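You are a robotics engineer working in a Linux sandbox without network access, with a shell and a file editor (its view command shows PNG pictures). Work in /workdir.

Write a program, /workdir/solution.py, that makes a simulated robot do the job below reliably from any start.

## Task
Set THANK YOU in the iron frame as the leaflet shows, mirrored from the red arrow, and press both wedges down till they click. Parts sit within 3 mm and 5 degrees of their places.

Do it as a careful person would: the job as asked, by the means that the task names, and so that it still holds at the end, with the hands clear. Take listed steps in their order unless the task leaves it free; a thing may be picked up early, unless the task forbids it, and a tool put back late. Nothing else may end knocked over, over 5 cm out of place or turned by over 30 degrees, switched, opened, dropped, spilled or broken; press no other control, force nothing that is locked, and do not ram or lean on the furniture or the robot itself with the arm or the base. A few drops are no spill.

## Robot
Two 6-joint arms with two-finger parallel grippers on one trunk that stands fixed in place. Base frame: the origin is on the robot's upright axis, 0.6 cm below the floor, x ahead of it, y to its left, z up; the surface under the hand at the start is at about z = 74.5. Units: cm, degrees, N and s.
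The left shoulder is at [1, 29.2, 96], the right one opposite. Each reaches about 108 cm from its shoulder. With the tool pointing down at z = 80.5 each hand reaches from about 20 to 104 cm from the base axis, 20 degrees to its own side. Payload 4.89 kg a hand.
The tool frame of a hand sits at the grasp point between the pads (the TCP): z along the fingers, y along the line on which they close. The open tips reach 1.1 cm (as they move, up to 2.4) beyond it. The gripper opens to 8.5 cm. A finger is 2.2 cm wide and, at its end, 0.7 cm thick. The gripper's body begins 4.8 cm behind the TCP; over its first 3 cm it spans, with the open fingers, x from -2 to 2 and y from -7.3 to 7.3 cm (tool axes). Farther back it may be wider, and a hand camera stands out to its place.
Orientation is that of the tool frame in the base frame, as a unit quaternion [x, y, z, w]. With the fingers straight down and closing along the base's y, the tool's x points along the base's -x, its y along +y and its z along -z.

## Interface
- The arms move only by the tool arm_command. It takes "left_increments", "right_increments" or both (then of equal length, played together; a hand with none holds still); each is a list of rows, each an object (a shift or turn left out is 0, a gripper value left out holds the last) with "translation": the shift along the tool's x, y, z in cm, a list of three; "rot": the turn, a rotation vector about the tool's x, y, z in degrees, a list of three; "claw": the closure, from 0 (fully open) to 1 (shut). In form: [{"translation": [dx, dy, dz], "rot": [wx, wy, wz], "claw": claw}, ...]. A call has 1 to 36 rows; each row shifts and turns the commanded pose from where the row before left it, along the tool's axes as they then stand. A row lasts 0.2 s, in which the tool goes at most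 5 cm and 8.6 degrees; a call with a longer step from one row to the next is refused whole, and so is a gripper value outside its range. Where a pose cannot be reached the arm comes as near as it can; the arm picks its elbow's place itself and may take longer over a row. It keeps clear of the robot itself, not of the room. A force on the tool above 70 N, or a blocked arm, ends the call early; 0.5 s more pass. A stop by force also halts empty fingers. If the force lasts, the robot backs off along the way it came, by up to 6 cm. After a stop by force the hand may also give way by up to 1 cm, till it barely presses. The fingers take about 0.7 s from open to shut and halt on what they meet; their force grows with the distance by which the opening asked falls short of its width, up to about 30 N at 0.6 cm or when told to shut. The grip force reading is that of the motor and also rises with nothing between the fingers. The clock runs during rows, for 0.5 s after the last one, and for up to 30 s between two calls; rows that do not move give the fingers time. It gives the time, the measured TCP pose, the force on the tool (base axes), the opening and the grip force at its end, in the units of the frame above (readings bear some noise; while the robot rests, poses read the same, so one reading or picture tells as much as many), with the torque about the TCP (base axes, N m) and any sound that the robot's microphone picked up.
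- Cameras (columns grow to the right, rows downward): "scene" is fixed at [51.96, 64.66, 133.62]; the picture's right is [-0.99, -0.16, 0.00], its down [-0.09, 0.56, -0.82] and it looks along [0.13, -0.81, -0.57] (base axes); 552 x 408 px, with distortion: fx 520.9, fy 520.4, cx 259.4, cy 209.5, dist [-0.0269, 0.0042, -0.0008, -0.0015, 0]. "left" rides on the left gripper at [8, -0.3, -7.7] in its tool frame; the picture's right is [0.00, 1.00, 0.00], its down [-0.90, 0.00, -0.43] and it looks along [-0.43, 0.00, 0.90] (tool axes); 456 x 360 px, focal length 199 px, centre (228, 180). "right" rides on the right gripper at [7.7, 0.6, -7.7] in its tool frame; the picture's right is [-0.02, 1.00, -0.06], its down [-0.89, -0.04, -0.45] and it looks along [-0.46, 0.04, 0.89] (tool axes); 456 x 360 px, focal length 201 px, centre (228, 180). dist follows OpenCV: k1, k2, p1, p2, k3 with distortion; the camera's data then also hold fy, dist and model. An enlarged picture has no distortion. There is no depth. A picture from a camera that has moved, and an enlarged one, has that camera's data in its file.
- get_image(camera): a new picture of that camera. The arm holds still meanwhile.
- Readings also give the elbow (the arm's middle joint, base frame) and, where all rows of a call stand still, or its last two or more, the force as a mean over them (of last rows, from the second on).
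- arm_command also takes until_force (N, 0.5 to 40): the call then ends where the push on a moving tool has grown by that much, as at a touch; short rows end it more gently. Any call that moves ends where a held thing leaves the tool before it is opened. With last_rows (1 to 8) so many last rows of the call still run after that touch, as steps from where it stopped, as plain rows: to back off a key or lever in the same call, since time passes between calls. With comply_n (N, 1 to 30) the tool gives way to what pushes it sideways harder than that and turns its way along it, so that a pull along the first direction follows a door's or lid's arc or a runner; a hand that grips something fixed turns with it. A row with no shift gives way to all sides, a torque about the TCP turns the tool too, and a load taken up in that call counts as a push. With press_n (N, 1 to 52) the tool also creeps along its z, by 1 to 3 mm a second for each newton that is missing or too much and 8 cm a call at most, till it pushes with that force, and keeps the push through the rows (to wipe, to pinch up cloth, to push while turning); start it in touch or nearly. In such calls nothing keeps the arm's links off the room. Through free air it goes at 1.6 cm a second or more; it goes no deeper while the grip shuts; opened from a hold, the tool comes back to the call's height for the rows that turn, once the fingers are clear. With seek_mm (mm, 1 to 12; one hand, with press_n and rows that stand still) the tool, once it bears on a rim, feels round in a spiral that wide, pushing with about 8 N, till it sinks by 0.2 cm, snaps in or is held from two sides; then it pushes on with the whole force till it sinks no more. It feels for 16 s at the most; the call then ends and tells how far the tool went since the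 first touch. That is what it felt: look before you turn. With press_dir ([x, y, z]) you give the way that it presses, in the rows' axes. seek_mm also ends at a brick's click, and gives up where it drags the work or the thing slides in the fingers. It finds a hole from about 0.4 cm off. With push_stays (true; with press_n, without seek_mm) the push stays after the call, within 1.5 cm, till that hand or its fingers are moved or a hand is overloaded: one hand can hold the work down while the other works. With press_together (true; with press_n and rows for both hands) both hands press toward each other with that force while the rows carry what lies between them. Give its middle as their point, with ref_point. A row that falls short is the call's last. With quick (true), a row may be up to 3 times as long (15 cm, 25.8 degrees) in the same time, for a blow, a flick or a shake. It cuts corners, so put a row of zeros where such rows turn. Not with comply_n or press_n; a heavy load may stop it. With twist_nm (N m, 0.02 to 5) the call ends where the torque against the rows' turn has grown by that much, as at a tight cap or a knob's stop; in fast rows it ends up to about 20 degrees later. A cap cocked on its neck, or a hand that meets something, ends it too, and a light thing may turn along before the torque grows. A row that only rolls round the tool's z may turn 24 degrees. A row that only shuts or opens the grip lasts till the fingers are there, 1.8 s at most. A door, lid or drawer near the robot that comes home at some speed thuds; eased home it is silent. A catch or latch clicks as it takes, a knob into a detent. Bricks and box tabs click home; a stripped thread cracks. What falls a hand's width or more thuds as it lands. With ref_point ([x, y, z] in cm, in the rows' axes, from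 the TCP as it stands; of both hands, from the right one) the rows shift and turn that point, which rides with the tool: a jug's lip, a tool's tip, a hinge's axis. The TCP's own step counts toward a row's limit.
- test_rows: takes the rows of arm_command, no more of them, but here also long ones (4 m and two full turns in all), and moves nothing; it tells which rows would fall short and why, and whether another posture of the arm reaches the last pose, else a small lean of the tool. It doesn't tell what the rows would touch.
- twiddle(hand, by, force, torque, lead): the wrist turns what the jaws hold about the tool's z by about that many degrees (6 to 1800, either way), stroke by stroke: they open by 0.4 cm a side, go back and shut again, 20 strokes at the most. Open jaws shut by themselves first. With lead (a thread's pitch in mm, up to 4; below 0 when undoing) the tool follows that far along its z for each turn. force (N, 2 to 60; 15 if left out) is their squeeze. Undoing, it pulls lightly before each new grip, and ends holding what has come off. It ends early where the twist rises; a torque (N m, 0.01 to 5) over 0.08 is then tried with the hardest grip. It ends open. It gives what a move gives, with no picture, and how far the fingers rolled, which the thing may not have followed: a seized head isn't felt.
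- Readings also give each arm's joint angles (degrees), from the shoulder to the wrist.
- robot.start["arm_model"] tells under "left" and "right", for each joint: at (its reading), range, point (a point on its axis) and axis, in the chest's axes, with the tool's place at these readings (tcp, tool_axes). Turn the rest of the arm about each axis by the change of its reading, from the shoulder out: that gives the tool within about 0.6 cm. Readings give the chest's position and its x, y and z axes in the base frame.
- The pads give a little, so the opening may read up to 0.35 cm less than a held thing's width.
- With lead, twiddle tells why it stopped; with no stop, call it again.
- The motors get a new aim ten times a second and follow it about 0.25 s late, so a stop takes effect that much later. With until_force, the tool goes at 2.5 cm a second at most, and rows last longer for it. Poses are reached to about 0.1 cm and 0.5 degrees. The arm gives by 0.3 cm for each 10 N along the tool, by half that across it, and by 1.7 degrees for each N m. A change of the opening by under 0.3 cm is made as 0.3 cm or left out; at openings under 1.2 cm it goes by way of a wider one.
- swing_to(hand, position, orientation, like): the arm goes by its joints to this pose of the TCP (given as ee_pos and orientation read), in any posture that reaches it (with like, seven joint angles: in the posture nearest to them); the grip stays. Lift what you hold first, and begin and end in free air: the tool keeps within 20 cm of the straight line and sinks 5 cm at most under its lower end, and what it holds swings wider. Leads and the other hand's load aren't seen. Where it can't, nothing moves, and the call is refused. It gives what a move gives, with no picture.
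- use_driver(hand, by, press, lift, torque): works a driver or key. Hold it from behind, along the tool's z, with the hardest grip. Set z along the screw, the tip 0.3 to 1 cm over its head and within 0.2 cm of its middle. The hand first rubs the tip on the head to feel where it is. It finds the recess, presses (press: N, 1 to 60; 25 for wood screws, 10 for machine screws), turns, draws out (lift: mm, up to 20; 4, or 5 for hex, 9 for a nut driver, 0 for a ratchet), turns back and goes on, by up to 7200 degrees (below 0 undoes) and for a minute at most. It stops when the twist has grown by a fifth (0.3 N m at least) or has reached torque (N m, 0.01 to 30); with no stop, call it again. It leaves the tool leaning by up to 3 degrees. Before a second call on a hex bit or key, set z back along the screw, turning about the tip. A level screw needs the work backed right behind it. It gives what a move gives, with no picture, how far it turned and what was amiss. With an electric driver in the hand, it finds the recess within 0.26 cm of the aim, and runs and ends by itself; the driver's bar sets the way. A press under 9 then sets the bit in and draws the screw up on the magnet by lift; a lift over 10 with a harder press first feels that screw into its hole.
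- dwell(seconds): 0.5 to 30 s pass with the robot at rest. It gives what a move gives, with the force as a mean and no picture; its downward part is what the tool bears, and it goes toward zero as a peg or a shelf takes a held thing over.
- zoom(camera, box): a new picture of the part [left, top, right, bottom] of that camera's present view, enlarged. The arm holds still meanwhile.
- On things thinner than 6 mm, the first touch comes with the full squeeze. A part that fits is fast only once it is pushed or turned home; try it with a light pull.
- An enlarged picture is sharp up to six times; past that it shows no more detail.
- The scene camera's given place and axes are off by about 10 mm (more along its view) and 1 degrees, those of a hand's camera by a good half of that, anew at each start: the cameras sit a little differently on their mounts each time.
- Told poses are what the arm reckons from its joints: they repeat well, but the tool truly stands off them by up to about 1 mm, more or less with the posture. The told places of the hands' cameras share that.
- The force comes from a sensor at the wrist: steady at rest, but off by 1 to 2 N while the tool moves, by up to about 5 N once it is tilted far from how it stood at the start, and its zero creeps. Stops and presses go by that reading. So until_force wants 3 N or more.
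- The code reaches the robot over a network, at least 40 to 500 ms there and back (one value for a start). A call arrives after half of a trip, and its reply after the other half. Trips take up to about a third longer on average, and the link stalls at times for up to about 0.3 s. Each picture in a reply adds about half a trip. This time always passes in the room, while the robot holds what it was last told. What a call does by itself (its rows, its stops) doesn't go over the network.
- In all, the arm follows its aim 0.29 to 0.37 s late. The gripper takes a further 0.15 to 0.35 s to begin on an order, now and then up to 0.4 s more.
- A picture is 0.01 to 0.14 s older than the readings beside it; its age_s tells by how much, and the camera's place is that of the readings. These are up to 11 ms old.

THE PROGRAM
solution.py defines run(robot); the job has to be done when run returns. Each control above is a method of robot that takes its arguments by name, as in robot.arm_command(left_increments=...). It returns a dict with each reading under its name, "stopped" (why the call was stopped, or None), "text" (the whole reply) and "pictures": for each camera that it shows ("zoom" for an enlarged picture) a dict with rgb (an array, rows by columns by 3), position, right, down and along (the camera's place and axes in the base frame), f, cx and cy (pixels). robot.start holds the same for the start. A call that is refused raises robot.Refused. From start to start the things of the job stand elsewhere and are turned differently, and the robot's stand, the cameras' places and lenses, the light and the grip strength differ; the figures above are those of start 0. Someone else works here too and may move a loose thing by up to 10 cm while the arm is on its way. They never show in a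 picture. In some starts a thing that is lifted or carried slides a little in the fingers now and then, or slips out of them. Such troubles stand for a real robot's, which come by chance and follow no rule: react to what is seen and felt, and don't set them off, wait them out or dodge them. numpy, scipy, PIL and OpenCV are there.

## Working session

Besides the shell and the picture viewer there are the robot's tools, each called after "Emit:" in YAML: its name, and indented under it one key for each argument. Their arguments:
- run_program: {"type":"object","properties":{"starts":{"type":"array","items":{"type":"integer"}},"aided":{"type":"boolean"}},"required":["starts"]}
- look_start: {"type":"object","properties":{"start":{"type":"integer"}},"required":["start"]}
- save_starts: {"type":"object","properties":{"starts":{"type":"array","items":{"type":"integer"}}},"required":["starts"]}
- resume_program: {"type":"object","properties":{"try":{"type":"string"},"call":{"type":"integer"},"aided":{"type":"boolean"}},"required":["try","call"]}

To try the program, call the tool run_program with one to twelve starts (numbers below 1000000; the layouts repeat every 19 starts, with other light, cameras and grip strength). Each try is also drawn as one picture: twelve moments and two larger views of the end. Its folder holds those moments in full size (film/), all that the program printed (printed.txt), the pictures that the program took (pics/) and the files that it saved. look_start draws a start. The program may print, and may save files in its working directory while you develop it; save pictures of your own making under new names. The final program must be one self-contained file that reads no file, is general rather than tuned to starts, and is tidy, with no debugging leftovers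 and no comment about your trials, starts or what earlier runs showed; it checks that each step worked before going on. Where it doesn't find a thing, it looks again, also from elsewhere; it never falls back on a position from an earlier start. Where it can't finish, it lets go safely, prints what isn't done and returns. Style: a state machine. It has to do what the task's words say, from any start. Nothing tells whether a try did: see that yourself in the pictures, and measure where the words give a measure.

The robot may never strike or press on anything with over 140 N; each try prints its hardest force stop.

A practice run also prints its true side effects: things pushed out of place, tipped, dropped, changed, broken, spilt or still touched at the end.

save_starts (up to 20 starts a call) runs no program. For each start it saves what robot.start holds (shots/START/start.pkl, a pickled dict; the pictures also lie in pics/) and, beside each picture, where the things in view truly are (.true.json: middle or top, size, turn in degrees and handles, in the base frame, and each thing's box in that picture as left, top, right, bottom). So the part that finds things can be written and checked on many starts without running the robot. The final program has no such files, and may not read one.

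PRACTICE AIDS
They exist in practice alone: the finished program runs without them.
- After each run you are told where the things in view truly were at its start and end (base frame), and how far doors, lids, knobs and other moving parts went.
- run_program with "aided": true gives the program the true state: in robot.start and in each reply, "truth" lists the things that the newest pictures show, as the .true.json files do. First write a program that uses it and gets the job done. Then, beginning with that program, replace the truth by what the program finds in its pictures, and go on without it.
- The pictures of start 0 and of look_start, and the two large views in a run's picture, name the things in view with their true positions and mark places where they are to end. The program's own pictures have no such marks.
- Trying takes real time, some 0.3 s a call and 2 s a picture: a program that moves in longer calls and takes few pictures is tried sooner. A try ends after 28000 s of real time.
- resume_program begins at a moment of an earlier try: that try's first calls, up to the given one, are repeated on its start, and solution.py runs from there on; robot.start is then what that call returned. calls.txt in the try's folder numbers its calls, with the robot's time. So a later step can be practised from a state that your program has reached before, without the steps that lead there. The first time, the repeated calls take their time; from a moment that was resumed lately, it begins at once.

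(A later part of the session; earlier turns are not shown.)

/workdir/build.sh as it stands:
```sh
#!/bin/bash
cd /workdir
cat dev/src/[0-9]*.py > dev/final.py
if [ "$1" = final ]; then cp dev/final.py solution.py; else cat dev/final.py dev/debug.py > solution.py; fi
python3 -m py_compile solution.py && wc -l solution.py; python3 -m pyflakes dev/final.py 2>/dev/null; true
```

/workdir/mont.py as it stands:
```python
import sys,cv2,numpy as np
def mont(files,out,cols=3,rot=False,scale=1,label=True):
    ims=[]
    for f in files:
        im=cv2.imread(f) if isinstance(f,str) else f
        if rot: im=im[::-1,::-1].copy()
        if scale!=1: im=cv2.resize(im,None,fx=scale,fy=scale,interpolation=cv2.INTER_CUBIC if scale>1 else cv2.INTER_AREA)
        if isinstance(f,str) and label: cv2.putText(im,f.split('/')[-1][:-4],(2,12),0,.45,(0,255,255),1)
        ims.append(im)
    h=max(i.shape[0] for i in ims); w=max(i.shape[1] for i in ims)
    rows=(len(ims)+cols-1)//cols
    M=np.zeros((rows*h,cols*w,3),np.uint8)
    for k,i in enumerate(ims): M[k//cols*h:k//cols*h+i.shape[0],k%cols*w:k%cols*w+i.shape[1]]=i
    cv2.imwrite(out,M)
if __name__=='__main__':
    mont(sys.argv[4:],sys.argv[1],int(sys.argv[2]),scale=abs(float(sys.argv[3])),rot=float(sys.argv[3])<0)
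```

```bash
cd /workdir; cat dev/src/5_plan.py
```

```text
# ------------------------------------------------------------------------------------------------
# Planning

PICK_PLAY, RELEASE_PLAY = 1.0, 0.5  # how much wider than a part the fingers open
HOVER = 4.5                         # how far back from a grasp the hand stops to look
CARRY_HEIGHT = 4.8                  # of a carried part's lowest corner over the board
TIP_MARGIN = 0.18                   # between the fingertips and the frame
AMPLE_ROOM = 1.4                    # round the hand
FULL_DEPTH, MIDDLE_DEPTH, LEAST_DEPTH = (0.1, 0.0), (-0.2, 0.6), (-0.45, 2.0)  # tips past a part's middle, cost
REGRASP_COST, FAILURE_COST = 3.0, 4.0
HAND_SPHERES = np.array([(0.0, 4.3, -4.3, 3.2), (0.0, -4.3, -4.3, 3.2), (0.0, 0.0, -9.0, 4.8), (0.0, 0.0, -13.5, 5.0),
                         (0.0, 0.0, -18.0, 5.2), (8.8, 0.0, -9.5, 4.0), (5.0, 0.0, -11.0, 3.5)])

Grasps = namedtuple("Grasps", "tools widths costs")  # the tool's poses in the part's axes
Plan = namedtuple("Plan", "cost arm part grasp width goal slot")  # with no slot, the goal is on the board


@lru_cache(maxsize=None)
def all_grasps(kind, scale):
    """Grasps across either pair of side faces, from all round, more or less deep and off the middle."""
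    entries = []
    for yaw, pitch, (depth, cost), aside in itertools.product(
            range(0, 360, 90), range(0, 360, 15), (FULL_DEPTH, MIDDLE_DEPTH, LEAST_DEPTH), (0.0, -0.55, 0.55)):
        width = 2 * scale * part_shape(kind).half[int(yaw % 180 == 0)]
        tool = hand_pose(np.zeros(3), yaw, pitch) @ shift([aside, 0.0, depth - tip_reach(width)])
        entries.append((tool, width, cost + 0.5 * abs(aside)))
    return Grasps(*map(np.array, zip(*entries)))


@lru_cache(maxsize=64)
def hand_spheres(gap, play):
    """Rows of (x, y, z, radius) in the tool's axes that cover the hand as it shuts by `play` to `gap`."""
    rows = []
    for back, half_width, thickness in ((0.0, 1.12, 0.75), (0.6, 0.85, 1.4), (1.2, 1.12, 0.8), (1.4, 0.85, 1.45),
                                        (2.4, 1.1, 1.6), (4.2, 1.7, 3.8)):
        for x, y in itertools.product(np.linspace(-1, 1, 5), np.linspace(0, 1, 4)):
            if abs(x) == 1 or y == 1:
                rows += [(x * half_width, side * (gap / 2 + y * (thickness + play / 2)), tip_reach(gap) - back, 0.0)
                         for side in (1, -1)]
    return np.vstack([rows, HAND_SPHERES])


def carry_all(poses, points):
    return points @ poses[:, :3, :3].transpose(0, 2, 1) + poses[:, None, :3, 3]


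class Bench(Scene):
    """The scene, and the moves that are possible in it."""

    def __init__(self, arms):
        super().__init__()
        self.arms = arms

    def carried(self, part):
        """The pose of the part straight above where it is, at the height for carrying."""
        rise = self.board.top() + CARRY_HEIGHT - part.box().bottom()
        return shift(UP * max(rise, 1.0)) @ part.pose

    def obstacles(self, arm, part=None, with_frame=True):
        table = Box(self.board.pose @ shift(-UP * (self.board.half[2] + 50.0)), np.array([200.0, 200.0, 50.0]))
        boxes = [table, self.board] + [other.box() for other in self.others(part)] + [self.frame.box()] * with_frame
        boxes.append(self.leaflet.grown(0.4))
        return boxes + [box for other in self.arms if other is not arm for box in other.resting_bulk()]

    @staticmethod
    def clearance(arm, tools, spheres, obstacles):
        """For each tool pose, the room between the hand or wrist and the obstacles; none if out of reach."""
        spare, wrist, joint = arm.posture(tools)
        points = np.concatenate([carry_all(tools, spheres[:, :3]), wrist[:, None], joint[:, None]], axis=1)
        radii = np.append(spheres[:, 3], (7.0, 7.0))
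        middles = points.mean(axis=0)
        spreads, lows = length(points - middles).max(axis=0) + radii, points[..., 2].min(axis=0) - radii
        room = np.where(spare > 0, AMPLE_ROOM, 0.0)
        for box in obstacles:
            near = (box.distance(middles) < spreads + AMPLE_ROOM) & (lows < box.top() + AMPLE_ROOM)
            if near.any():
                room = np.minimum(room, (box.distance(points[:, near]) - radii[near]).min(axis=1))
        return room

    def route(self, arm, goal, load=None):
        """Poses that lead the hand, with the part `load` in it, into free air and on to the goal; or None."""
        if self.leaflet is None:
            return [goal]
        spheres = hand_spheres(arm.gap, 0.0)
        if load:
            spheres = np.vstack([spheres, at_height(carry(inverse(arm.tool), load.box().corners()), 0.0)])

        def detour(rise):
            away = shift(rise * (UP - 0.4 * self.board.pose[:3, 1]))
            poses = [away @ arm.aim] + arm.path(away @ arm.aim, away @ goal, 3.0)[::-4][::-1]
            return [arm.within_reach(pose) for pose in poses] + [goal]

        for stations in itertools.chain([[goal]], map(detour, (5.0, 12.0, 24.0))):
            poses = [pose for leg in zip([arm.aim] + stations, stations) for pose in arm.path(*leg, 2.0)]
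            rooms = self.clearance(arm, np.array([arm.aim] + poses), spheres, self.obstacles(arm))
            least = min(rooms[0], rooms[-1]) - 0.2
            if rooms.min() > least and rooms[np.argmax(rooms > 0):].min() > 0:
                return stations
        return None

    def drop_heights(self, tools, width):
        """How far over its seat the part has to be let go so that the fingertips stay off the frame."""
        tips = np.array([[-1.1, 0.0, tip_reach(width)], [1.1, 0.0, tip_reach(width)]])
        return np.maximum(self.frame.position[2] + TIP_MARGIN - carry_all(tools, tips)[..., 2].min(axis=1), 0.0)

    def grasp_costs(self, part, pose, grasps, in_frame=False, margin=0.08):
        """For each arm and grasp, the cost of taking or leaving the part at this pose; infinite if impossible."""
        costs = np.full((len(self.arms), len(grasps.tools)), np.inf)
        tools = pose @ grasps.tools
        lean = np.degrees(np.arccos(np.clip(-tools[:, 2, 2], -1.0, 1.0)))
        for width in set(grasps.widths):
            chosen = np.flatnonzero((grasps.widths == width) & (lean < 62.0))
            base, low = grasps.costs[chosen] + (lean[chosen] / 30.0) ** 2, tools[chosen]
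            if in_frame:
                drop = self.drop_heights(low, width)
                low[:, 2, 3] += drop
                fits = (drop < 0.62) & (lean[chosen] < 35.0) & (np.abs(grasps.tools[chosen, 1, 1]) > 0.9)
                base += np.where(fits, 4.0 * drop ** 2 + (lean[chosen] / 20.0) ** 4, np.inf)
            if not np.isfinite(base).any():
                continue
            spheres = hand_spheres(width, RELEASE_PLAY if in_frame else PICK_PLAY)
            for index, arm in enumerate(self.arms):
                obstacles = self.obstacles(arm, part, with_frame=not in_frame)
                ways = (low, low @ shift(-UP * 1.5), low @ shift(-UP * HOVER), shift(UP * (CARRY_HEIGHT + 1.0)) @ low)
                room = np.min([self.clearance(arm, way, spheres, obstacles) for way in ways], axis=0)
                spare, _, joint = arm.posture(low)
                total = (base + 4.0 * np.maximum(0.55 - room, 0.0) + 0.3 * np.maximum(4.0 - spare, 0.0)
                         + length(joint - arm.base) / 60.0 + FAILURE_COST * arm.failures_near(low))
                costs[index, chosen] = np.where(room > margin, total, np.inf)
        return costs

    def free_spots(self, part):
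        """A few places on the board with room to set the part down: near it, and within both arms' reach."""
        half = self.board.half
        points = carry(self.board.pose, [(x, y, half[2]) for x in np.arange(4.0 - half[0], half[0] - 4.0)
                                         for y in np.arange(4.0 - half[1], half[1] - 4.0)])
        room = np.min([thing.box().plan_distance(points) for thing in self.others(part) + [self.frame]], axis=0)
        room -= length(part.box().half)
        points, cramp = points[room > 0.5], 8.0 * np.maximum(3.5 - room[room > 0.5], 0.0)
        spots = []
        for costs in (length(points - self.frame.position) + 0.5 * length(points - part.position),
                      2.0 * np.max([length(points - arm.base) for arm in self.arms], axis=0)) * 2:
            spots += [point for point in points[np.argsort(costs + cramp)]
                      if all(length(point - spot) > 7.0 for spot in spots)][:1]
        return spots

    def stops(self, part, faces, grasps):
        """Poses in which the part could be set down on the board, and the grasps' costs there."""
        poses, costs = [], [np.zeros((0, len(self.arms), len(grasps.tools)))]
        for (rank, spot), face, yaw in itertools.product(enumerate(self.free_spots(part)), faces, range(0, 360, 45)):
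            poses.append(placed(self.frame.pose, spot) @ turn(z=yaw) @ resting(part.kind, part.scale, face))
            costs.append(self.grasp_costs(part, poses[-1], grasps)[None] + 0.1 * rank)
        return poses, np.concatenate(costs)

    def plan(self, part, slot):
        """The first move on the cheapest way into the slot (with no slot: to any free place), or None."""
        grasps = all_grasps(part.kind, part.scale)
        start = self.grasp_costs(part, part.pose, grasps)
        if slot:
            poses = self.frame.seat(slot).twins()
            costs = np.array([self.grasp_costs(part, pose, grasps, in_frame=True) for pose in poses])
        else:
            poses, costs = self.stops(part, UPRIGHT if tilt(part.pose) < 45.0 else UPRIGHT + TOPPLED, grasps)
        useful = grasps.costs == MIDDLE_DEPTH[1]
        for row in (*start, *costs.min(axis=0, initial=np.inf), *(start + costs).min(axis=0, initial=np.inf)):
            useful[np.argsort(row)[:12]] = True
        grasps, start, costs = Grasps(*(field[useful] for field in grasps)), start[:, useful], costs[..., useful]
        ends = len(poses)
        for faces, enough in ((UPRIGHT, 2.0 * REGRASP_COST), (SIDEWAYS, np.inf), (None, np.inf)):
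            remaining = np.where(np.arange(len(poses)) < ends, 0.0, np.inf)
            for _ in range(3):
                onward = (costs + remaining[:, None, None]).min(axis=0)
                remaining[ends:] = REGRASP_COST + (costs[ends:] + onward).min(axis=(1, 2))
            totals = start + costs + remaining[:, None, None]
            if totals.min(initial=np.inf) < enough or faces is None or np.isinf(start).all():
                break
            more_poses, more_costs = self.stops(part, faces, grasps)
            poses, costs = poses + more_poses, np.concatenate([costs, more_costs])
        if np.isinf(totals).all():
            return None
        goal, arm, grasp = np.unravel_index(totals.argmin(), totals.shape)
        return Plan(totals.min(), self.arms[arm], part, grasps.tools[grasp], grasps.widths[grasp], poses[goal],
                    slot if goal < ends else None)

    def next_move(self, parts, slot):
        """A move that clears the slot, brings one of the parts nearer to it, or makes room to take one; or None."""
        def nearness(other, thing):
            return thing.box().distance(other.world(other.shape.edges.points)).min()

        in_the_way = [other for other in self.loose if nearness(other, self.frame.seat(slot)) < 0.8]
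        strangers = [other for other in in_the_way if other not in parts]
        movers = strangers or in_the_way or parts
        neighbours = [other for other in self.loose
                      if other not in movers and other.kind not in SPARES and nearness(other, movers[0]) < 3.0]
        for options in ((self.plan(part, None if strangers else slot) for part in movers),
                        (self.plan(part, None) for part in neighbours),
                        (self.plan_by_edges(part) for part in movers)):
            if plans := list(filter(None, options)):
                return min(plans, key=lambda plan: plan.cost)
        return None

    def plan_by_edges(self, part):
        """A move to the board that takes a part that is stuck aslant as though it lay level; or None."""
        level = part.levelled()
        slant = inverse(level.pose) @ part.pose
        sag = shift(UP * (level.box().bottom() - part.box().bottom()))
        plan = self.plan(level, None)
        return plan and plan._replace(part=part, grasp=inverse(slant) @ plan.grasp, goal=sag @ plan.goal @ slant)

    def plan_set_down(self, plan):
        """The plan changed to end on the board, for a part that is already in the hand; or None."""
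        as_it_hangs = placed(HAND_DOWN @ inverse(plan.grasp), np.zeros(3))
        for faces in (UPRIGHT + TOPPLED, [as_it_hangs]):
            poses, costs = self.stops(plan.part, faces, only(plan))
            costs = costs[:, self.arms.index(plan.arm), 0]
            if np.isfinite(costs).any():
                return plan._replace(goal=poses[costs.argmin()], slot=None)
        return None


def only(plan):
    return Grasps(plan.grasp[None], np.array([plan.width]), np.zeros(1))
```

```bash
cd /workdir; cat dev/src/6_job.py
```

```text
# ------------------------------------------------------------------------------------------------
# The job

TABLE_Z = 74.5                    # roughly; only the first search for the frame goes by it
TOUCH = 4.0                       # force that counts as a touch
PRESS_FORCES = (15.0, 25.0, 33.0, 40.0, 46.0, 52.0, 57.0, 61.0)
WEDGE_PROUD = 0.6                 # how high a wedge may stand before it is pressed
MOST_TRIES, MOST_SETBACKS = 12, 30
CALIBRATION_STATIONS = ((42, 0, -10), (24, 0, -15, 11), (24, 0, -15, -11), (30, -85, 0), (22, 0, 20), (22, 85, 0))
SIDES_TO_LOOK_FROM = ((-45, -15), (45, -15), (0, 5), (-120, -20), (120, -20), (0, -35), (160, -25), (-85, 0), (85, 0))


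def patch(pose, half_x, half_y):
    return Box(pose, np.array([half_x, half_y, 0.0]))


class Job:
    """The state machine. Each state is a method that returns the next one, or None at the end."""

    def __init__(self, robot):
        self.arms = [Arm(robot, "right"), Arm(robot, "left")]
        self.bench = Bench(self.arms)
        self.plan = None
        self.holding = False
        self.doubt = None       # a place where things are not as they were thought to be
        self.proofread = False  # whether the frame was inspected since its last change
        self.pressed = set()    # the wedges' slots that need no more pressing
        self.tries = Counter()

    def run(self):
        state = self.find_frame
        while state:
            try:
                state = state()
            except (Setback, *UNUSABLE_PICTURE) as setback:
                print(f"Setback in {state.__name__}: {setback}")
                if state == self.finish:
                    return
                state = self.finish if self.exhausted("setbacks", MOST_SETBACKS + 3) else self.recover

    def exhausted(self, what, most):
        self.tries[what] += 1
        return self.tries[what] > most

    # -- Moving and looking

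    def held(self):
        return self.plan.part.moved(self.arm.tool @ inverse(self.plan.grasp)) if self.holding else None

    def travel(self, goal, gap=None):
        route = self.bench.route(self.arm, goal, self.held())
        if route is None:
            raise Setback(f"the {self.arm.side} hand has no clear way")
        self.arm.move(*route, gap=gap)

    def use(self, arm):
        """Makes this arm the working one (None: neither), and rests the other."""
        for other in sorted(self.arms, key=lambda other: other is not self.arm):
            if other is not arm and length(other.position - other.rest[:3, 3]) > 1.0:
                self.arm = other
                self.travel(other.rest)
        self.arm = arm or self.arm

    def arm_for(self, point):
        if self.holding:
            return self.arm
        return min(self.arms, key=lambda arm: length(point - arm.base) - 10.0 * (arm is self.arm))

    def look_from(self, area, distance, yaw, pitch, aside=0.0):
        """A view of the area, or None if the hand cannot get there; `yaw` counts from the frame's y axis."""
        frame = self.bench.frame
        target = area.pose[:3, 3] + aside * frame.pose[:3, 0]
        tool = self.arm.vantage(target, distance, bearing(frame.pose[:3, 1]) + yaw, pitch)
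        route = self.bench.route(self.arm, tool, self.held())
        if route is None:
            return None
        try:
            self.arm.move(*route, gap=None if self.holding else FULL_GAP)
        except OutOfReach:
            return None
        return self.arm.look(area).without([self.held().box().corners()] if self.holding else [])

    def views_of(self, area, distance, pitch, spread=35.0):
        self.use(self.arm_for(area.pose[:3, 3]))
        views = (self.look_from(area, distance, yaw, pitch) for yaw in (-spread, spread, 0.0))
        views = list(itertools.islice(filter(None, views), 2))
        if len(views) < 2:
            raise Setback("there is no place to look from")
        return views

    def track_frame(self, views, search=True):
        """Measures where the frame is now; with `search`, also if it was moved far."""
        bench, last = self.bench, self.bench.frame

        def fitted(guess):
            parts = bench.loose + [guess.seat(slot) for slot in bench.filled] + [self.held()] * self.holding
            covers = [part.box().corners() for part in parts]
            return fit(guess, [view.without(covers) for view in views], FAR_REACHES, RESTING_POSE)

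        frame = fitted(last)
        if search and frame.quality < 0.85:
            yaws = bearing(last.pose[:3, 0]) + np.arange(-60.0, 61.0, 4.0)
            moved = fitted(match_frame(views[0], last.position, 13.0, yaws, [last.scale]))
            frame = moved if moved.quality > frame.quality + 0.08 else frame
        if frame.quality < 0.6:
            raise Setback("the frame is not where it was")
        bench.frame = frame

    def measure_grasp(self, view):
        """Measures how the part sits between the fingers now."""
        tool, part = self.arm.tool, self.held()
        if abs(self.arm.gap - self.plan.width) > 0.4:
            raise Setback(f"the {part.kind} has slipped")
        rated, others = {}, self.bench.others()
        slides = itertools.product((0.0, -20.0, 20.0), (0.0, -0.6, 0.6), (0.0, 0.6), [SLID_POSE])
        for pitch, x, z, freedom in [(0.0, 0.0, 0.0, HELD_POSE), *slides]:
            guess = part.moved(placed(turn(*tool[:3, 1] * pitch) @ part.pose, part.position + tool[:3, :3] @ (x, 0.0, z)))
            found = fit(guess, [self.bench.isolated(view, guess, others)], FAR_REACHES, freedom, tool[:3, :3])
            rated[found] = mismatch(found, self.bench.isolated(view, found, others))
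            if rated[found] < GOOD_MATCH and found.quality > 0.75:
                break
        found = min(rated, key=rated.get)
        if rated[found] > FAIR_MATCH:
            raise Setback(f"the part in the hand does not look like the {part.kind}")
        self.plan = self.plan._replace(grasp=inverse(found.pose) @ tool)

    def identify(self, point):
        """Looks at a spot from more and more sides, until it is clear which part lies there, and how."""
        bench, scale = self.bench, self.bench.frame.scale
        planes = grounds(bench.board, bench.frame, point)
        missing = set(WIDTHS) - {WEDGE} - {part.kind for part in bench.others()}
        guesses = [*resting_guesses(WIDTHS, UPRIGHT, planes, scale),
                   *resting_guesses([WEDGE], TOPPLED, planes, scale)]
        toppled = list(resting_guesses(sorted(missing), TOPPLED, planes, scale))
        self.use(self.arm_for(point))
        views, part, wrong = [], None, 1.0
        for view in filter(None, (self.look_from(patch(shift(point), 4.5, 4.5), 26.0, *side) for side in SIDES_TO_LOOK_FROM)):
            views.append(view)
            if len(views) < 2:
                continue
            part, wrong, lead = bench.recognise(views, point, guesses)
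            if wrong > GOOD_MATCH and toppled:
                guesses, toppled = guesses + toppled, []
                part, wrong, lead = bench.recognise(views, point, guesses)
            if (wrong < GOOD_MATCH and lead > CLEAR_LEAD) or wrong > 2 * FAIR_MATCH or len(views) == 5:
                break
        return part if wrong < FAIR_MATCH else None

    def take_stock(self, views, area):
        """Brings the list of loose parts up to date within the area."""
        bench = self.bench
        views = [view.without([bench.leaflet.corners()[1::2]]) for view in views]
        spots = Spots(views, area, bench.board, bench.frame)
        bench.loose = [part for part in bench.loose if not spots.lacks(part)]
        blanks = list(bench.blanks)
        while True:
            covers = [part.box().grown(0.4).corners() for part in bench.others()]
            spots = Spots([view.without(covers) for view in views], area, bench.board, bench.frame)
            points = [point for point in spots.middles() if all(length(point - blank) > 2.5 for blank in blanks)]
            if not points:
                bench.blanks = [blank for blank in blanks if bench.board.plan_distance(blank) > 4.0]
                return
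            point = min(points, key=lambda point: length(point - self.arm.base))
            if part := self.identify(point):
                bench.loose.append(part)
            else:
                blanks.append(point)

    def over_board(self, point):
        """The board's axes at the height of the parts' middles, over this point."""
        board = self.bench.board
        return placed(board.pose, np.append(point[:2], board.pose[2, 3] + 1.6))

    def has_clicked(self, slot):
        seat = self.bench.frame.seat(slot).position
        return any(length((place - seat)[:2]) < 2.5 for arm in self.arms for place in arm.clicks)

    def let_go(self, play):
        """Opens the fingers a little and draws the hand back."""
        self.arm.open_to(self.arm.gap + play)
        self.holding = False
        self.arm.move(self.arm.aim @ shift(-UP * HOVER), step=1.5)

    # -- States

    def find_frame(self):
        for arm, x, y in ((self.arms[0], 48, -12), (self.arms[1], 48, 12), (self.arms[0], 40, -40), (self.arms[1], 40, 40)):
            self.use(arm)
            arm.move(hand_pose([x, y, 113.0], 0.0, 5.0), gap=FULL_GAP)
            ahead = np.array([x + 17.0, y, TABLE_Z + 2.0])
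            guess = match_frame(arm.look(patch(shift(ahead), 30.0, 55.0)), ahead, (25.0, 42.0), range(0, 180, 6), [1.0])
            if guess.quality < 0.3:
                continue
            arm.move(arm.vantage(guess.position, 40.0, arm.heading(guess.position), 5.0))
            view = arm.look(patch(guess.pose, 14.0, 10.5))
            frame = fit_frame_afresh(view, guess)
            self.bench.frame = turned_to_arrow(view, frame) if frame.quality > 0.5 else None
            if self.bench.frame:
                return self.calibrate
        raise Setback("the frame with its red arrow is not to be seen")

    def calibrate(self):
        """Views of the frame from several places tell its size and how each camera sits on its hand."""
        bench = self.bench
        for index, arm in enumerate(sorted(self.arms, key=lambda arm: length(arm.base - bench.frame.position))):
            self.use(arm)
            arm.offset, sightings = np.eye(4), []
            area = patch(bench.frame.pose, 12.5, 8.5)
            for view in filter(None, (self.look_from(area, *station) for station in CALIBRATION_STATIONS)):
                frame = fit_frame_afresh(view, bench.frame)
                if frame.quality > 0.7:
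                    sightings.append((view, frame))
            if len(sightings) < 5:
                raise Setback("the frame is not where it was")
            arm.offset, bench.frame, misses = solve_hand_eye(sightings, scale_known=index > 0)
            if misses.max() > 0.4:
                raise Setback("the views of the frame disagree")
            arm.white = np.median([iron_colour(*sighting) for sighting in sightings], axis=0)
        return self.survey

    def survey(self):
        bench = self.bench
        areas = [patch(bench.frame.pose @ shift([x, 0.0, 0.0]), 19.0, 22.0) for x in (-27.0, 0.0, 27.0)]
        near, middle, far = areas[::-1 if self.arm.side == "right" else 1]
        views = self.views_of(near, 40.0, -8.0) + self.views_of(middle, 40.0, -8.0)
        behind = patch(bench.frame.pose @ shift([0.0, 24.0, 9.0]) @ turn(x=90.0 - LEAFLET_LEAN), 34.0, 18.0)
        leaflet_views = self.views_of(behind, 42.0, -30.0, spread=20.0)
        views += self.views_of(far, 40.0, -8.0)
        self.track_frame(self.views_of(patch(bench.frame.pose, 22.0, 18.0), 36.0, -8.0))
        bench.board = find_board(views, bench.frame)
        bench.leaflet = bench.board and find_leaflet(leaflet_views, bench.board)
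        if bench.leaflet is None:
            raise Setback("the board or the leaflet is not to be seen")
        self.take_stock(views, patch(self.over_board(bench.board.pose[:3, 3]), *bench.board.half[:2] + 4.0))
        return self.choose

    def choose(self):
        """Decides on the next step, in the leaflet's order."""
        bench = self.bench
        if any(slot.kind == WEDGE and slot not in self.pressed for slot in bench.filled):
            return self.press
        slot = next((slot for slot in SLOTS if slot not in bench.filled), None)
        if not self.proofread and (slot is None or (slot.kind == WEDGE and not self.pressed)):
            return self.inspect
        if slot is None:
            return self.finish
        for part in bench.loose:
            if bench.is_seated(part, slot, WEDGE_PROUD * (slot.kind == WEDGE)):
                bench.forget(part)
                bench.filled.append(slot)
                return self.choose
        if self.exhausted(slot, MOST_TRIES) or self.tries["setbacks"] > MOST_SETBACKS:
            return self.finish
        parts = [part for part in bench.loose if part.kind == slot.kind]
        if not parts:
            return self.search if self.proofread else self.inspect
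        self.plan = bench.next_move(parts, slot)
        if self.plan is None:
            self.doubt = parts[0].position
            raise Setback(f"there is no way to take the {slot.kind}")
        return self.pick

    def search(self):
        """Looks over the board and its surroundings until the next part turns up."""
        bench = self.bench
        kind = next(slot.kind for slot in SLOTS if slot not in bench.filled)
        if self.exhausted(("search", kind), 3):
            return self.finish
        if self.tries["search", kind] > 1:
            bench.loose, bench.blanks = [], []
        for x, y in itertools.product((-1.0, 0.0, 1.0), (-0.9, 0.9)):
            middle = self.over_board(carry(bench.board.pose, bench.board.half * (x, y, 0.0)))
            self.take_stock(self.views_of(patch(middle, 23.0, 21.0), 42.0, -12.0), patch(middle, 19.0, 16.0))
            if self.tries["search", kind] == 1 and any(part.kind == kind for part in bench.loose):
                break
        return self.choose

    def pick(self):
        bench, (_, arm, known, grasp, width, _, _) = self.bench, self.plan
        self.use(arm)
        self.doubt = known.position
        self.travel(known.pose @ grasp @ shift(-UP * HOVER), gap=width + PICK_PLAY)
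        part = bench.confirm(known, [arm.look(patch(shift(known.position), 4.0, 4.0))])
        if part is None or length(part.position - known.position) > 0.6:
            raise Setback(f"the {known.kind} does not lie as it did")
        tool = part.pose @ grasp
        arm.move(tool @ shift(-UP * 2.6), step=1.5)
        touched = arm.feel(tool[:3, 3] - arm.position, TOUCH + 1.0, step=0.25)
        if not touched or length(tool[:3, 3] - arm.position) < 0.3:
            arm.open_to(0.0)
        extent = np.ptp(part.world(part.shape.body) @ tool[:3, 1])
        if arm.claw < 1.0 or not width - 0.35 < arm.gap < extent + 0.35:
            arm.failures.append((tool, 1.5))
            raise Setback(f"the fingers did not get hold of the {part.kind}")
        bench.forget(known)
        self.plan = self.plan._replace(part=part, grasp=inverse(part.pose) @ arm.tool, width=arm.gap)
        self.holding, self.proofread = True, False
        arm.move(bench.carried(part) @ grasp, step=1.5)
        return self.bring if self.plan.slot else self.set_down

    def set_down(self):
        """Puts the part on the board, from where it can be taken in a better way or by the other hand."""
        bench, (_, arm, part, grasp, _, goal, _) = self.bench, self.plan
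        self.doubt = goal[:3, 3]
        self.travel(bench.carried(part.moved(goal)) @ grasp)
        with contextlib.suppress(Setback):
            self.measure_grasp(arm.look(self.held().box().grown(0.7)))
        if arm.gap < EMPTY_GAP:
            raise Setback(f"the {part.kind} has slipped out")
        arm.move(shift(UP * 3.0) @ goal @ self.plan.grasp, step=1.5)
        if arm.feel(-UP * 2.2, TOUCH + 1.0, step=0.3):
            raise Setback(f"the {part.kind} met something over the board")
        arm.feel(-UP * 1.1, TOUCH, step=0.1)
        bench.loose.append(part.moved(goal))
        self.let_go(PICK_PLAY)
        return self.choose

    def seat(self):
        """The pose that the held part is to have in the frame."""
        twins = self.bench.frame.seat(self.plan.slot).twins()
        return max(twins, key=lambda twin: twin[:3, 0] @ self.plan.goal[:3, 0])

    def over_seat(self):
        return self.bench.carried(self.plan.part.moved(self.seat())) @ self.plan.grasp

    def bring(self):
        """Carries the part to an end of its row, and sees there how it is held and how the frame lies."""
        bench, arm = self.bench, self.arm
        along, tool = bench.frame.pose[:3, 0], self.over_seat()
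        end = -(FRAME_HALF[0] + 0.7) * np.sign(along @ tool[:3, 0])
        self.travel(arm.within_reach(shift(along * (end - self.plan.slot.x) * bench.frame.scale) @ tool))
        self.doubt = self.seat()[:3, 3]
        self.measure_grasp(arm.look(self.held().box().grown(0.7)))
        self.track_frame([arm.look(patch(bench.frame.pose, 13.0, 9.0))])
        costs = bench.grasp_costs(self.plan.part, self.seat(), only(self.plan), in_frame=True, margin=0.0)
        if np.isinf(costs[self.arms.index(arm), 0]):
            raise Setback(f"the {self.plan.part.kind} cannot be put in as it is held")
        return self.insert

    def insert(self):
        """Lowers the part into its channel, short of its neighbour, and slides it up to that."""
        bench, arm, slot = self.bench, self.arm, self.plan.slot
        depth = CHANNEL_DEPTH * bench.frame.scale
        short, clear = (0.12, 0.9) if slot.kind == WEDGE else (0.55, 0.35)

        def entry():
            return shift(bench.frame.pose[:3, :3] @ (-short, 0.0, depth + clear)) @ self.seat() @ self.plan.grasp

        def height():
            return self.held().position[2] - bench.frame.position[2]

        arm.move(self.over_seat(), shift(UP * 1.6) @ entry())
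        drop = bench.drop_heights((self.seat() @ self.plan.grasp)[None], self.plan.width)[0]
        if not arm.feel(-UP * 1.6, 2 * TOUCH, step=0.4):
            self.track_frame([arm.look(Box(self.held().pose, np.array([5.0, 5.0, 1.3])))], search=False)
            arm.settle(entry())
            for force in (TOUCH, 2 * TOUCH):
                if height() > depth - 0.2:
                    arm.feel(-UP * (height() - drop), force, step=0.1)
            if height() > depth - 0.2:
                arm.seek(TOUCH + 2.0)
                arm.move(shift(UP * max(drop - height(), 0.05)) @ arm.aim)
        if height() > depth - 0.2:
            self.tries["insert", slot] += 1
            if self.tries["insert", slot] % 3 == 0:
                raise Setback(f"the {slot.kind} does not enter its channel")
            arm.move(shift(UP * 1.6) @ entry(), self.over_seat(), step=1.5)
            return self.bring
        along = bench.frame.pose[:3, 0]
        for _ in range(3):
            if (way := along @ (self.seat()[:3, 3] - self.held().position)) > 0.1:
                arm.feel(along * (way + PLAY), TOUCH + 1.0, step=0.1)
        if height() > drop + 0.2:
            arm.feel(-UP * (height() - drop), TOUCH, step=0.1)
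        self.let_go(RELEASE_PLAY)
        return self.check_seat

    def check_seat(self):
        bench, slot = self.bench, self.plan.slot
        seat = bench.frame.seat(slot)
        view, proud = self.arm.look(patch(seat.pose, 4.5, 4.0)), WEDGE_PROUD * (slot.kind == WEDGE)
        parts = (bench.confirm(seat.moved(shift(UP * rise) @ seat.pose), [view]) for rise in sorted({0.0, proud}))
        if not any(part and bench.is_seated(part, slot, proud) for part in parts):
            raise Setback(f"the {slot.kind} does not seem to sit in its place")
        bench.filled.append(slot)
        self.doubt = None
        return self.choose

    def press(self):
        """Presses a wedge home with the shut fingers, harder and harder until it clicks."""
        bench = self.bench
        slot = next(slot for slot in bench.filled if slot.kind == WEDGE and slot not in self.pressed)
        if self.exhausted(("press", slot), 3):
            self.pressed.add(slot)
            return self.choose
        self.use(self.arm_for(bench.frame.seat(slot).position))
        arm, self.doubt, self.proofread = self.arm, bench.frame.seat(slot).position, False

        def over_wedge(rise):
            point = bench.frame.seat(slot).world([-0.45, 0.0, 1.1]) + UP * (tip_reach(0.0) + rise)
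            tools = [hand_pose(point, bearing(bench.frame.pose[:3, 0]) + yaw) for yaw in (0, 180)]
            return max(tools, key=lambda tool: tool[:3, 0] @ arm.tool[:3, 0])

        self.travel(over_wedge(4.0), gap=0.0)
        self.track_frame([arm.look(patch(bench.frame.pose, 13.0, 9.0))])
        arm.move(over_wedge(4.0), over_wedge(WEDGE_PROUD + 0.6), step=2.0)
        if not arm.feel(-UP * (WEDGE_PROUD + 1.1), TOUCH):
            raise Setback("the fingers find no wedge to press")
        touch = arm.aim
        for force in PRESS_FORCES:
            arm.push(force)
            if self.has_clicked(slot):
                self.pressed.add(slot)
                break
        arm.move(touch, over_wedge(5.0), step=1.0)
        if slot not in self.pressed:
            raise Setback("the wedge did not click")
        return self.choose

    def inspect(self):
        """Checks all that is in the frame; what is amiss, and all after it in its row, counts as loose again."""
        bench = self.bench

        def sits(slot, views):
            part = bench.confirm(bench.frame.seat(slot), views)
            return part and bench.is_seated(part, slot)

        self.track_frame(views := self.views_of(patch(bench.frame.pose, 11.5, 8.0), 30.0, -8.0))
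        for slot in bench.filled:
            seat = bench.frame.seat(slot)
            if sits(slot, views) or sits(slot, self.views_of(patch(seat.pose, 4.5, 4.5), 24.0, -15.0, spread=70.0)):
                continue
            if stray := self.identify(seat.world(UP * (INK_Z + 1.2))):
                bench.loose.append(stray)
                return self.choose
            undone = [other for other in bench.filled if other.y == slot.y and other.x <= slot.x]
            bench.filled = [other for other in bench.filled if other not in undone]
            if self.pressed.intersection(undone):
                return self.finish
            bench.loose += map(bench.frame.seat, undone)
            self.doubt = seat.position
            raise Setback(f"the {slot.kind} does not seem to sit in its place")
        self.proofread = True
        return self.choose

    def recover(self):
        """Gets the hand clear, looks again where something went wrong, and frees the hand."""
        bench, arm = self.bench, self.arm
        arm.aim = arm.tool
        if bench.leaflet is None:
            return self.finish if self.exhausted("starts", 3) else self.find_frame
        places = [] if self.doubt is None else [self.doubt]
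        if self.holding:
            arm.command([arm.aim] * 4)
            if arm.gap < EMPTY_GAP:
                places.append(self.held().position)
                self.holding = False
        self.get_clear()
        self.track_frame(self.views_of(patch(bench.frame.pose, 22.0, 18.0), 36.0, -8.0))
        for place, part in itertools.product(places, bench.loose):
            in_frame = bench.frame.box().plan_distance(part.position) < 0
            if length((part.position - place)[:2]) < (SAME_PLACE if in_frame else 5.0):
                bench.forget(part)
        for place in places:
            middle = self.over_board(place)
            self.take_stock(self.views_of(patch(middle, 18.0, 18.0), 38.0, -12.0), patch(middle, 13.0, 13.0))
        self.doubt = None
        if not self.holding:
            return self.choose
        self.plan = self.plan._replace(width=arm.gap)
        plan = bench.plan_set_down(self.plan)
        if plan is None:
            return self.finish
        self.plan = plan
        return self.set_down

    def get_clear(self):
        """Lifts the hand out from among the parts, letting go of whatever it was not meant to hold."""
        arm = self.arm
        rise = self.bench.frame.position[2] + 7.0 - arm.position[2]
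        if rise > 2.0 and not self.holding:
            arm.open_to(arm.gap + RELEASE_PLAY * (arm.claw == 1.0))
            arm.move(arm.aim @ shift(-UP * 2.0), step=1.0)
        if rise > 0.0:
            arm.move(arm.within_reach(shift(UP * rise) @ arm.aim), step=1.5)

    def finish(self):
        """Tells what is done, lets go of anything that is still held, and takes the hands away."""
        undone = [f"the {slot.kind} is not in its place" for slot in SLOTS if slot not in self.bench.filled]
        undone += ["a wedge has not clicked" for slot in self.bench.filled if slot.kind == WEDGE and not self.has_clicked(slot)]
        print("Not done: " + "; ".join(undone) if undone else "THANK YOU is set, and both wedges have clicked.")
        if self.holding:
            self.arm.feel(-UP * (self.held().position[2] - self.bench.board.pose[2, 3]), TOUCH, step=0.3)
            self.let_go(PICK_PLAY)
        if self.bench.leaflet is not None:
            self.get_clear()
        self.use(None)


def run(robot):
    Job(robot).run()
```

```bash
cd /workdir; cat dev/lib.py; cat dev/mkresume.py; cat tmp/ed.py; grep -n "PRINT\|^\[" runs/024_start23/log.txt | head -80
```

```text
import os
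os.environ.setdefault('OMP_NUM_THREADS','1'); os.environ.setdefault('OPENBLAS_NUM_THREADS','1')
import glob,pickle,time,sys,json
sys.path.insert(0,'/workdir')
for _f in sorted(glob.glob('/workdir/dev/src/[0-9]*.py')):
    exec(compile(open(_f).read(),_f,'exec'))
from mont import mont
np.set_printoptions(suppress=True,linewidth=200,precision=2)
def load(s):
    f=sorted(glob.glob(f'/workdir/runs/*_start{s}/data.pkl'))[-1]
    return pickle.load(open(f,'rb'))
def V(d):
    rgb=cv2.GaussianBlur(d['rgb'].astype(np.float32),(0,0),0.8)
    h,w=rgb.shape[:2]
    return View(rgb,d['pose'],d['f'],d['centre'],d['white'],np.unpackbits(d['seen'])[:h*w].reshape(h,w))
def bgr(v): return np.clip(v.rgb,0,255).astype(np.uint8)[...,::-1].copy()
def kind_of(t):
    n=t['name']
    if n.startswith('letter'): return n.split()[1].upper()
    if 'sprig' in n: return 'sprig'
    if 'wedge' in n: return 'wedge'
def draw(im,v,thing,col=(0,0,255),k=1):
    p,n,r=v.visible_outline(thing)
    for q in v.project(p) if len(p) else []:
        x,y=np.round((q+.5)*k-.5).astype(int)
        if 0<=x<im.shape[1] and 0<=y<im.shape[0]: im[y,x]=col
    return im
DS=[1,3,4,5,7,9,12,16,21,24]
def truths(D):
    TT={}
    for d in D['cal']+[x['over'] for c,T,st in D['scan'] for x in st]:
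        for t in d['truth']: TT[t['name'],tuple(t['centre'])]=t
    return list(TT.values())
exec(open('/workdir/dev/replay.py').read())
def zooms(r): return sorted(glob.glob(f'/workdir/runs/{r}/pics/*_zoom.png'),key=lambda f:int(f.split('/')[-1].split('_')[0]))
class Case:
    def __init__(s,d,files,run):
        s.__dict__.update(d); s.files=files; s.raw=d['views']; del s.views; s.n=s.raw[-1]['n']; s.run=run
        S=s.S=Bench([]); S.frame=d['frame'] and Frame(*d['frame']); S.loose=[Part(*p) for p in d['loose']]; S.filled=[SLOTS[i] for i in d['filled']]
        S.board=d['board'] and Box(*d['board']); S.leaflet=d['leaflet'] and Box(*d['leaflet'])
        s.held=d['held'] and Part(*d['held']); s.part=d.get('part') and Part(*d['part'])
    @cached_property
    def views(s): return [V({**d,'rgb':cv2.imread(s.files[d['n']-1])[...,::-1]}) for d in s.raw]
def cases(pattern,c=None):
    for f in sorted(glob.glob(f'/workdir/runs/{pattern}/cases.pkl')):
        r=f.split('/')[-2]; files=zooms(r)
        for d in pickle.load(open(f,'rb')):
            if c in (None,d['c']): yield Case(d,files,r)
def dots(v,f,text=''):
    im=bgr(v); im[v.seen==0]=(im[v.seen==0]*.7+(50,0,0)).astype(np.uint8)
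    p,n,r=v.visible_outline(f)
    if len(p):
        miss,found=v.find_edges(p,n,r,FINE); ok=found&(np.abs(miss)<np.maximum(.03,1.2/v.density(p)))
        for q,o in zip(v.project(p),ok): cv2.circle(im,tuple(np.round(q).astype(int)),1,(0,255,0) if o else (0,0,255),-1)
    cv2.putText(im,text,(2,16),0,.55,(0,255,255),2); return im
# usage: mkresume.py RUN PIC  -> solution.py continues with the scene known at that picture, from state `choose`
exec(open('/workdir/dev/lib.py').read())
import base64,zlib
run,n=sys.argv[1],int(sys.argv[2])
st,calls=pickle.load(open(f'/workdir/runs/{run}/record.pkl','rb'))
for p in st['pictures'].values(): p['rgb']=p['rgb']*0
Z=[(k['camera'],r['pictures']['zoom']) for m,k,r in calls if m=='zoom']
D=pickle.load(open(f'/workdir/runs/{run}/cases.pkl','rb'))
cal={}
for d in D:
    for v in d['views']:
        if v['n']>14: cal[Z[v['n']-1][0]]=(inverse(Arm.told_pose(Z[v['n']-1][1]))@v['pose'],v['white'])
d=next(d for d in D if d['views'][-1]['n']>=n); side=Z[n-1][0]; d.pop('views')
blob=base64.b64encode(zlib.compress(pickle.dumps((st,cal,d,side)))).decode()
os.system('/workdir/build.sh')
open('/workdir/solution.py','a').write(f'''
def run(robot):
    import base64, zlib
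    st, cal, d, side = pickle.loads(zlib.decompress(base64.b64decode("{blob}")))
    _LOG[:] = [open("log.txt", "w")]
    rec = Recorder(robot); rec.start = st; job = Job(rec); instrument(job, rec); S = job.bench
    S.frame = Frame(*d["frame"]); S.loose = [Part(*p) for p in d["loose"]]; S.filled = [SLOTS[i] for i in d["filled"]]
    S.board = Box(*d["board"]); S.leaflet = Box(*d["leaflet"])
    now = robot.dwell(seconds=0.5)
    for a in job.arms:
        a.read(now); a.aim = a.tool; a.offset, a.white = cal[a.side]
        if a.side == side: job.arm = a
    {sys.argv[3] if len(sys.argv)>3 else 'job.find_frame = job.choose'}
    try: job.run()
    finally: pickle.dump((st, rec.calls), open("record.pkl", "wb")); pickle.dump(CASES, open("cases.pkl", "wb"))
''')
import re,sys
def sub(f,a,b,n=1):
    p='/workdir/dev/src/'+f if f[0].isdigit() else '/workdir/dev/'+f
    s=open(p).read()
    assert s.count(a)==n,(f,s.count(a),a[:80])
    open(p,'w').write(s.replace(a,b))
def between(f,a,b,new):
    p='/workdir/dev/src/'+f if f[0].isdigit() else '/workdir/dev/'+f
    s=open(p).read()
    assert s.count(a)==1,(f,s.count(a),a)
    i=s.index(a); j=s.index(b,i+len(a)) if b else len(s)
    open(p,'w').write(s[:i]+new+s[j:])
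1:[find_frame] #0 t=0 pic=0 cpu=1
2:[calibrate] #5 t=10 pic=2 cpu=1
5:[survey] #31 t=68 pic=14 cpu=3
20:[pick] #107 t=268 pic=50 cpu=29 T right 2.128 slot [ 61.3  -29.55  75.46] [-0.    0.    2.19] [0. 0. 0.]
23:[bring] #114 t=290 pic=51 cpu=29
28:[insert] #117 t=296 pic=53 cpu=29
35:[check_seat] #125 t=313 pic=54 cpu=29
38:[pick] #126 t=313 pic=55 cpu=29 H left 2.917 slot [76.46 35.46 75.44] [-0.55  0.    2.19] [0. 0. 0.]
42:PRINT Setback in bring: stopped in row 5 (left hand): the held thing left the tool; the commanded pose is now the measured one
43:[recover] #134 t=334 pic=56 cpu=29
48:[pick] #156 t=381 pic=66 cpu=36 H left 18.434 STOP [74.4  29.47 76.11] [-0.   -2.22 -0.  ] [-69.28 -69.28 -69.28]
51:[set_down] #162 t=397 pic=67 cpu=36
56:[pick] #169 t=414 pic=68 cpu=37 H right 13.145 STOP [ 54.85 -10.73  76.17] [-0.   -1.26  2.18] [-23.51 -23.51 -87.75]
58:PRINT Setback in pick: the H does not lie as it did
59:[recover] #172 t=426 pic=69 cpu=37
64:[pick] #189 t=464 pic=76 cpu=43 H right 13.204 STOP [ 54.85 -10.84  76.11] [0.   1.26 2.18] [ 23.51 -23.51  87.75]
66:PRINT Setback in pick: the H does not lie as it did
67:[recover] #191 t=474 pic=77 cpu=43
71:[pick] #206 t=506 pic=83 cpu=47 H right 13.162 STOP [ 54.84 -10.83  76.14] [0.   1.26 2.18] [ 23.51 -23.51  87.75]
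73:PRINT Setback in pick: the H does not lie as it did
74:[recover] #208 t=517 pic=84 cpu=47
79:[pick] #225 t=555 pic=91 cpu=54 H right 13.161 STOP [ 54.84 -10.83  76.12] [0.   1.26 2.18] [ 23.51 -23.51  87.75]
81:PRINT Setback in pick: the H does not lie as it did
82:[recover] #227 t=565 pic=92 cpu=54
87:[pick] #244 t=603 pic=99 cpu=59 H right 13.202 STOP [ 54.84 -10.83  76.12] [0.   1.26 2.18] [ 23.51 -23.51  87.75]
89:PRINT Setback in pick: the H does not lie as it did
90:[recover] #246 t=613 pic=100 cpu=59
95:[pick] #263 t=651 pic=107 cpu=65 H right 13.177 STOP [ 54.85 -10.84  76.11] [0.   1.26 2.18] [ 23.51 -23.51  87.75]
97:PRINT Setback in pick: the H does not lie as it did
98:[recover] #265 t=660 pic=108 cpu=65
103:[pick] #282 t=698 pic=115 cpu=71 H right 13.220 STOP [ 54.82 -10.82  76.12] [0.   1.26 2.18] [ 23.51 -23.51  87.75]
105:PRINT Setback in pick: the H does not lie as it did
106:[recover] #284 t=708 pic=116 cpu=71
111:[pick] #301 t=746 pic=123 cpu=76 H right 13.195 STOP [ 54.83 -10.82  76.12] [0.   1.26 2.18] [ 23.51 -23.51  87.75]
113:PRINT Setback in pick: the H does not lie as it did
114:[recover] #303 t=756 pic=124 cpu=76
119:[pick] #320 t=794 pic=131 cpu=82 H right 13.236 STOP [ 54.83 -10.84  76.14] [0.   1.26 2.18] [ 23.51 -23.51  87.75]
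121:PRINT Setback in pick: the H does not lie as it did
122:[recover] #322 t=804 pic=132 cpu=83
127:[pick] #339 t=842 pic=139 cpu=88 H right 13.206 STOP [ 54.84 -10.83  76.14] [0.   1.26 2.18] [ 23.51 -23.51  87.75]
129:PRINT Setback in pick: the H does not lie as it did
130:[recover] #341 t=852 pic=140 cpu=88
135:[finish] #358 t=890 pic=147 cpu=93
136:PRINT Not done: the H is not in its place; the A is not in its place; the N is not in its place; the K is not in its place; the Y is not in its place; the O is not in its place; the U is not in its place; the sprig is not in its place; the wedge is not in its place; the wedge is not in its place
```

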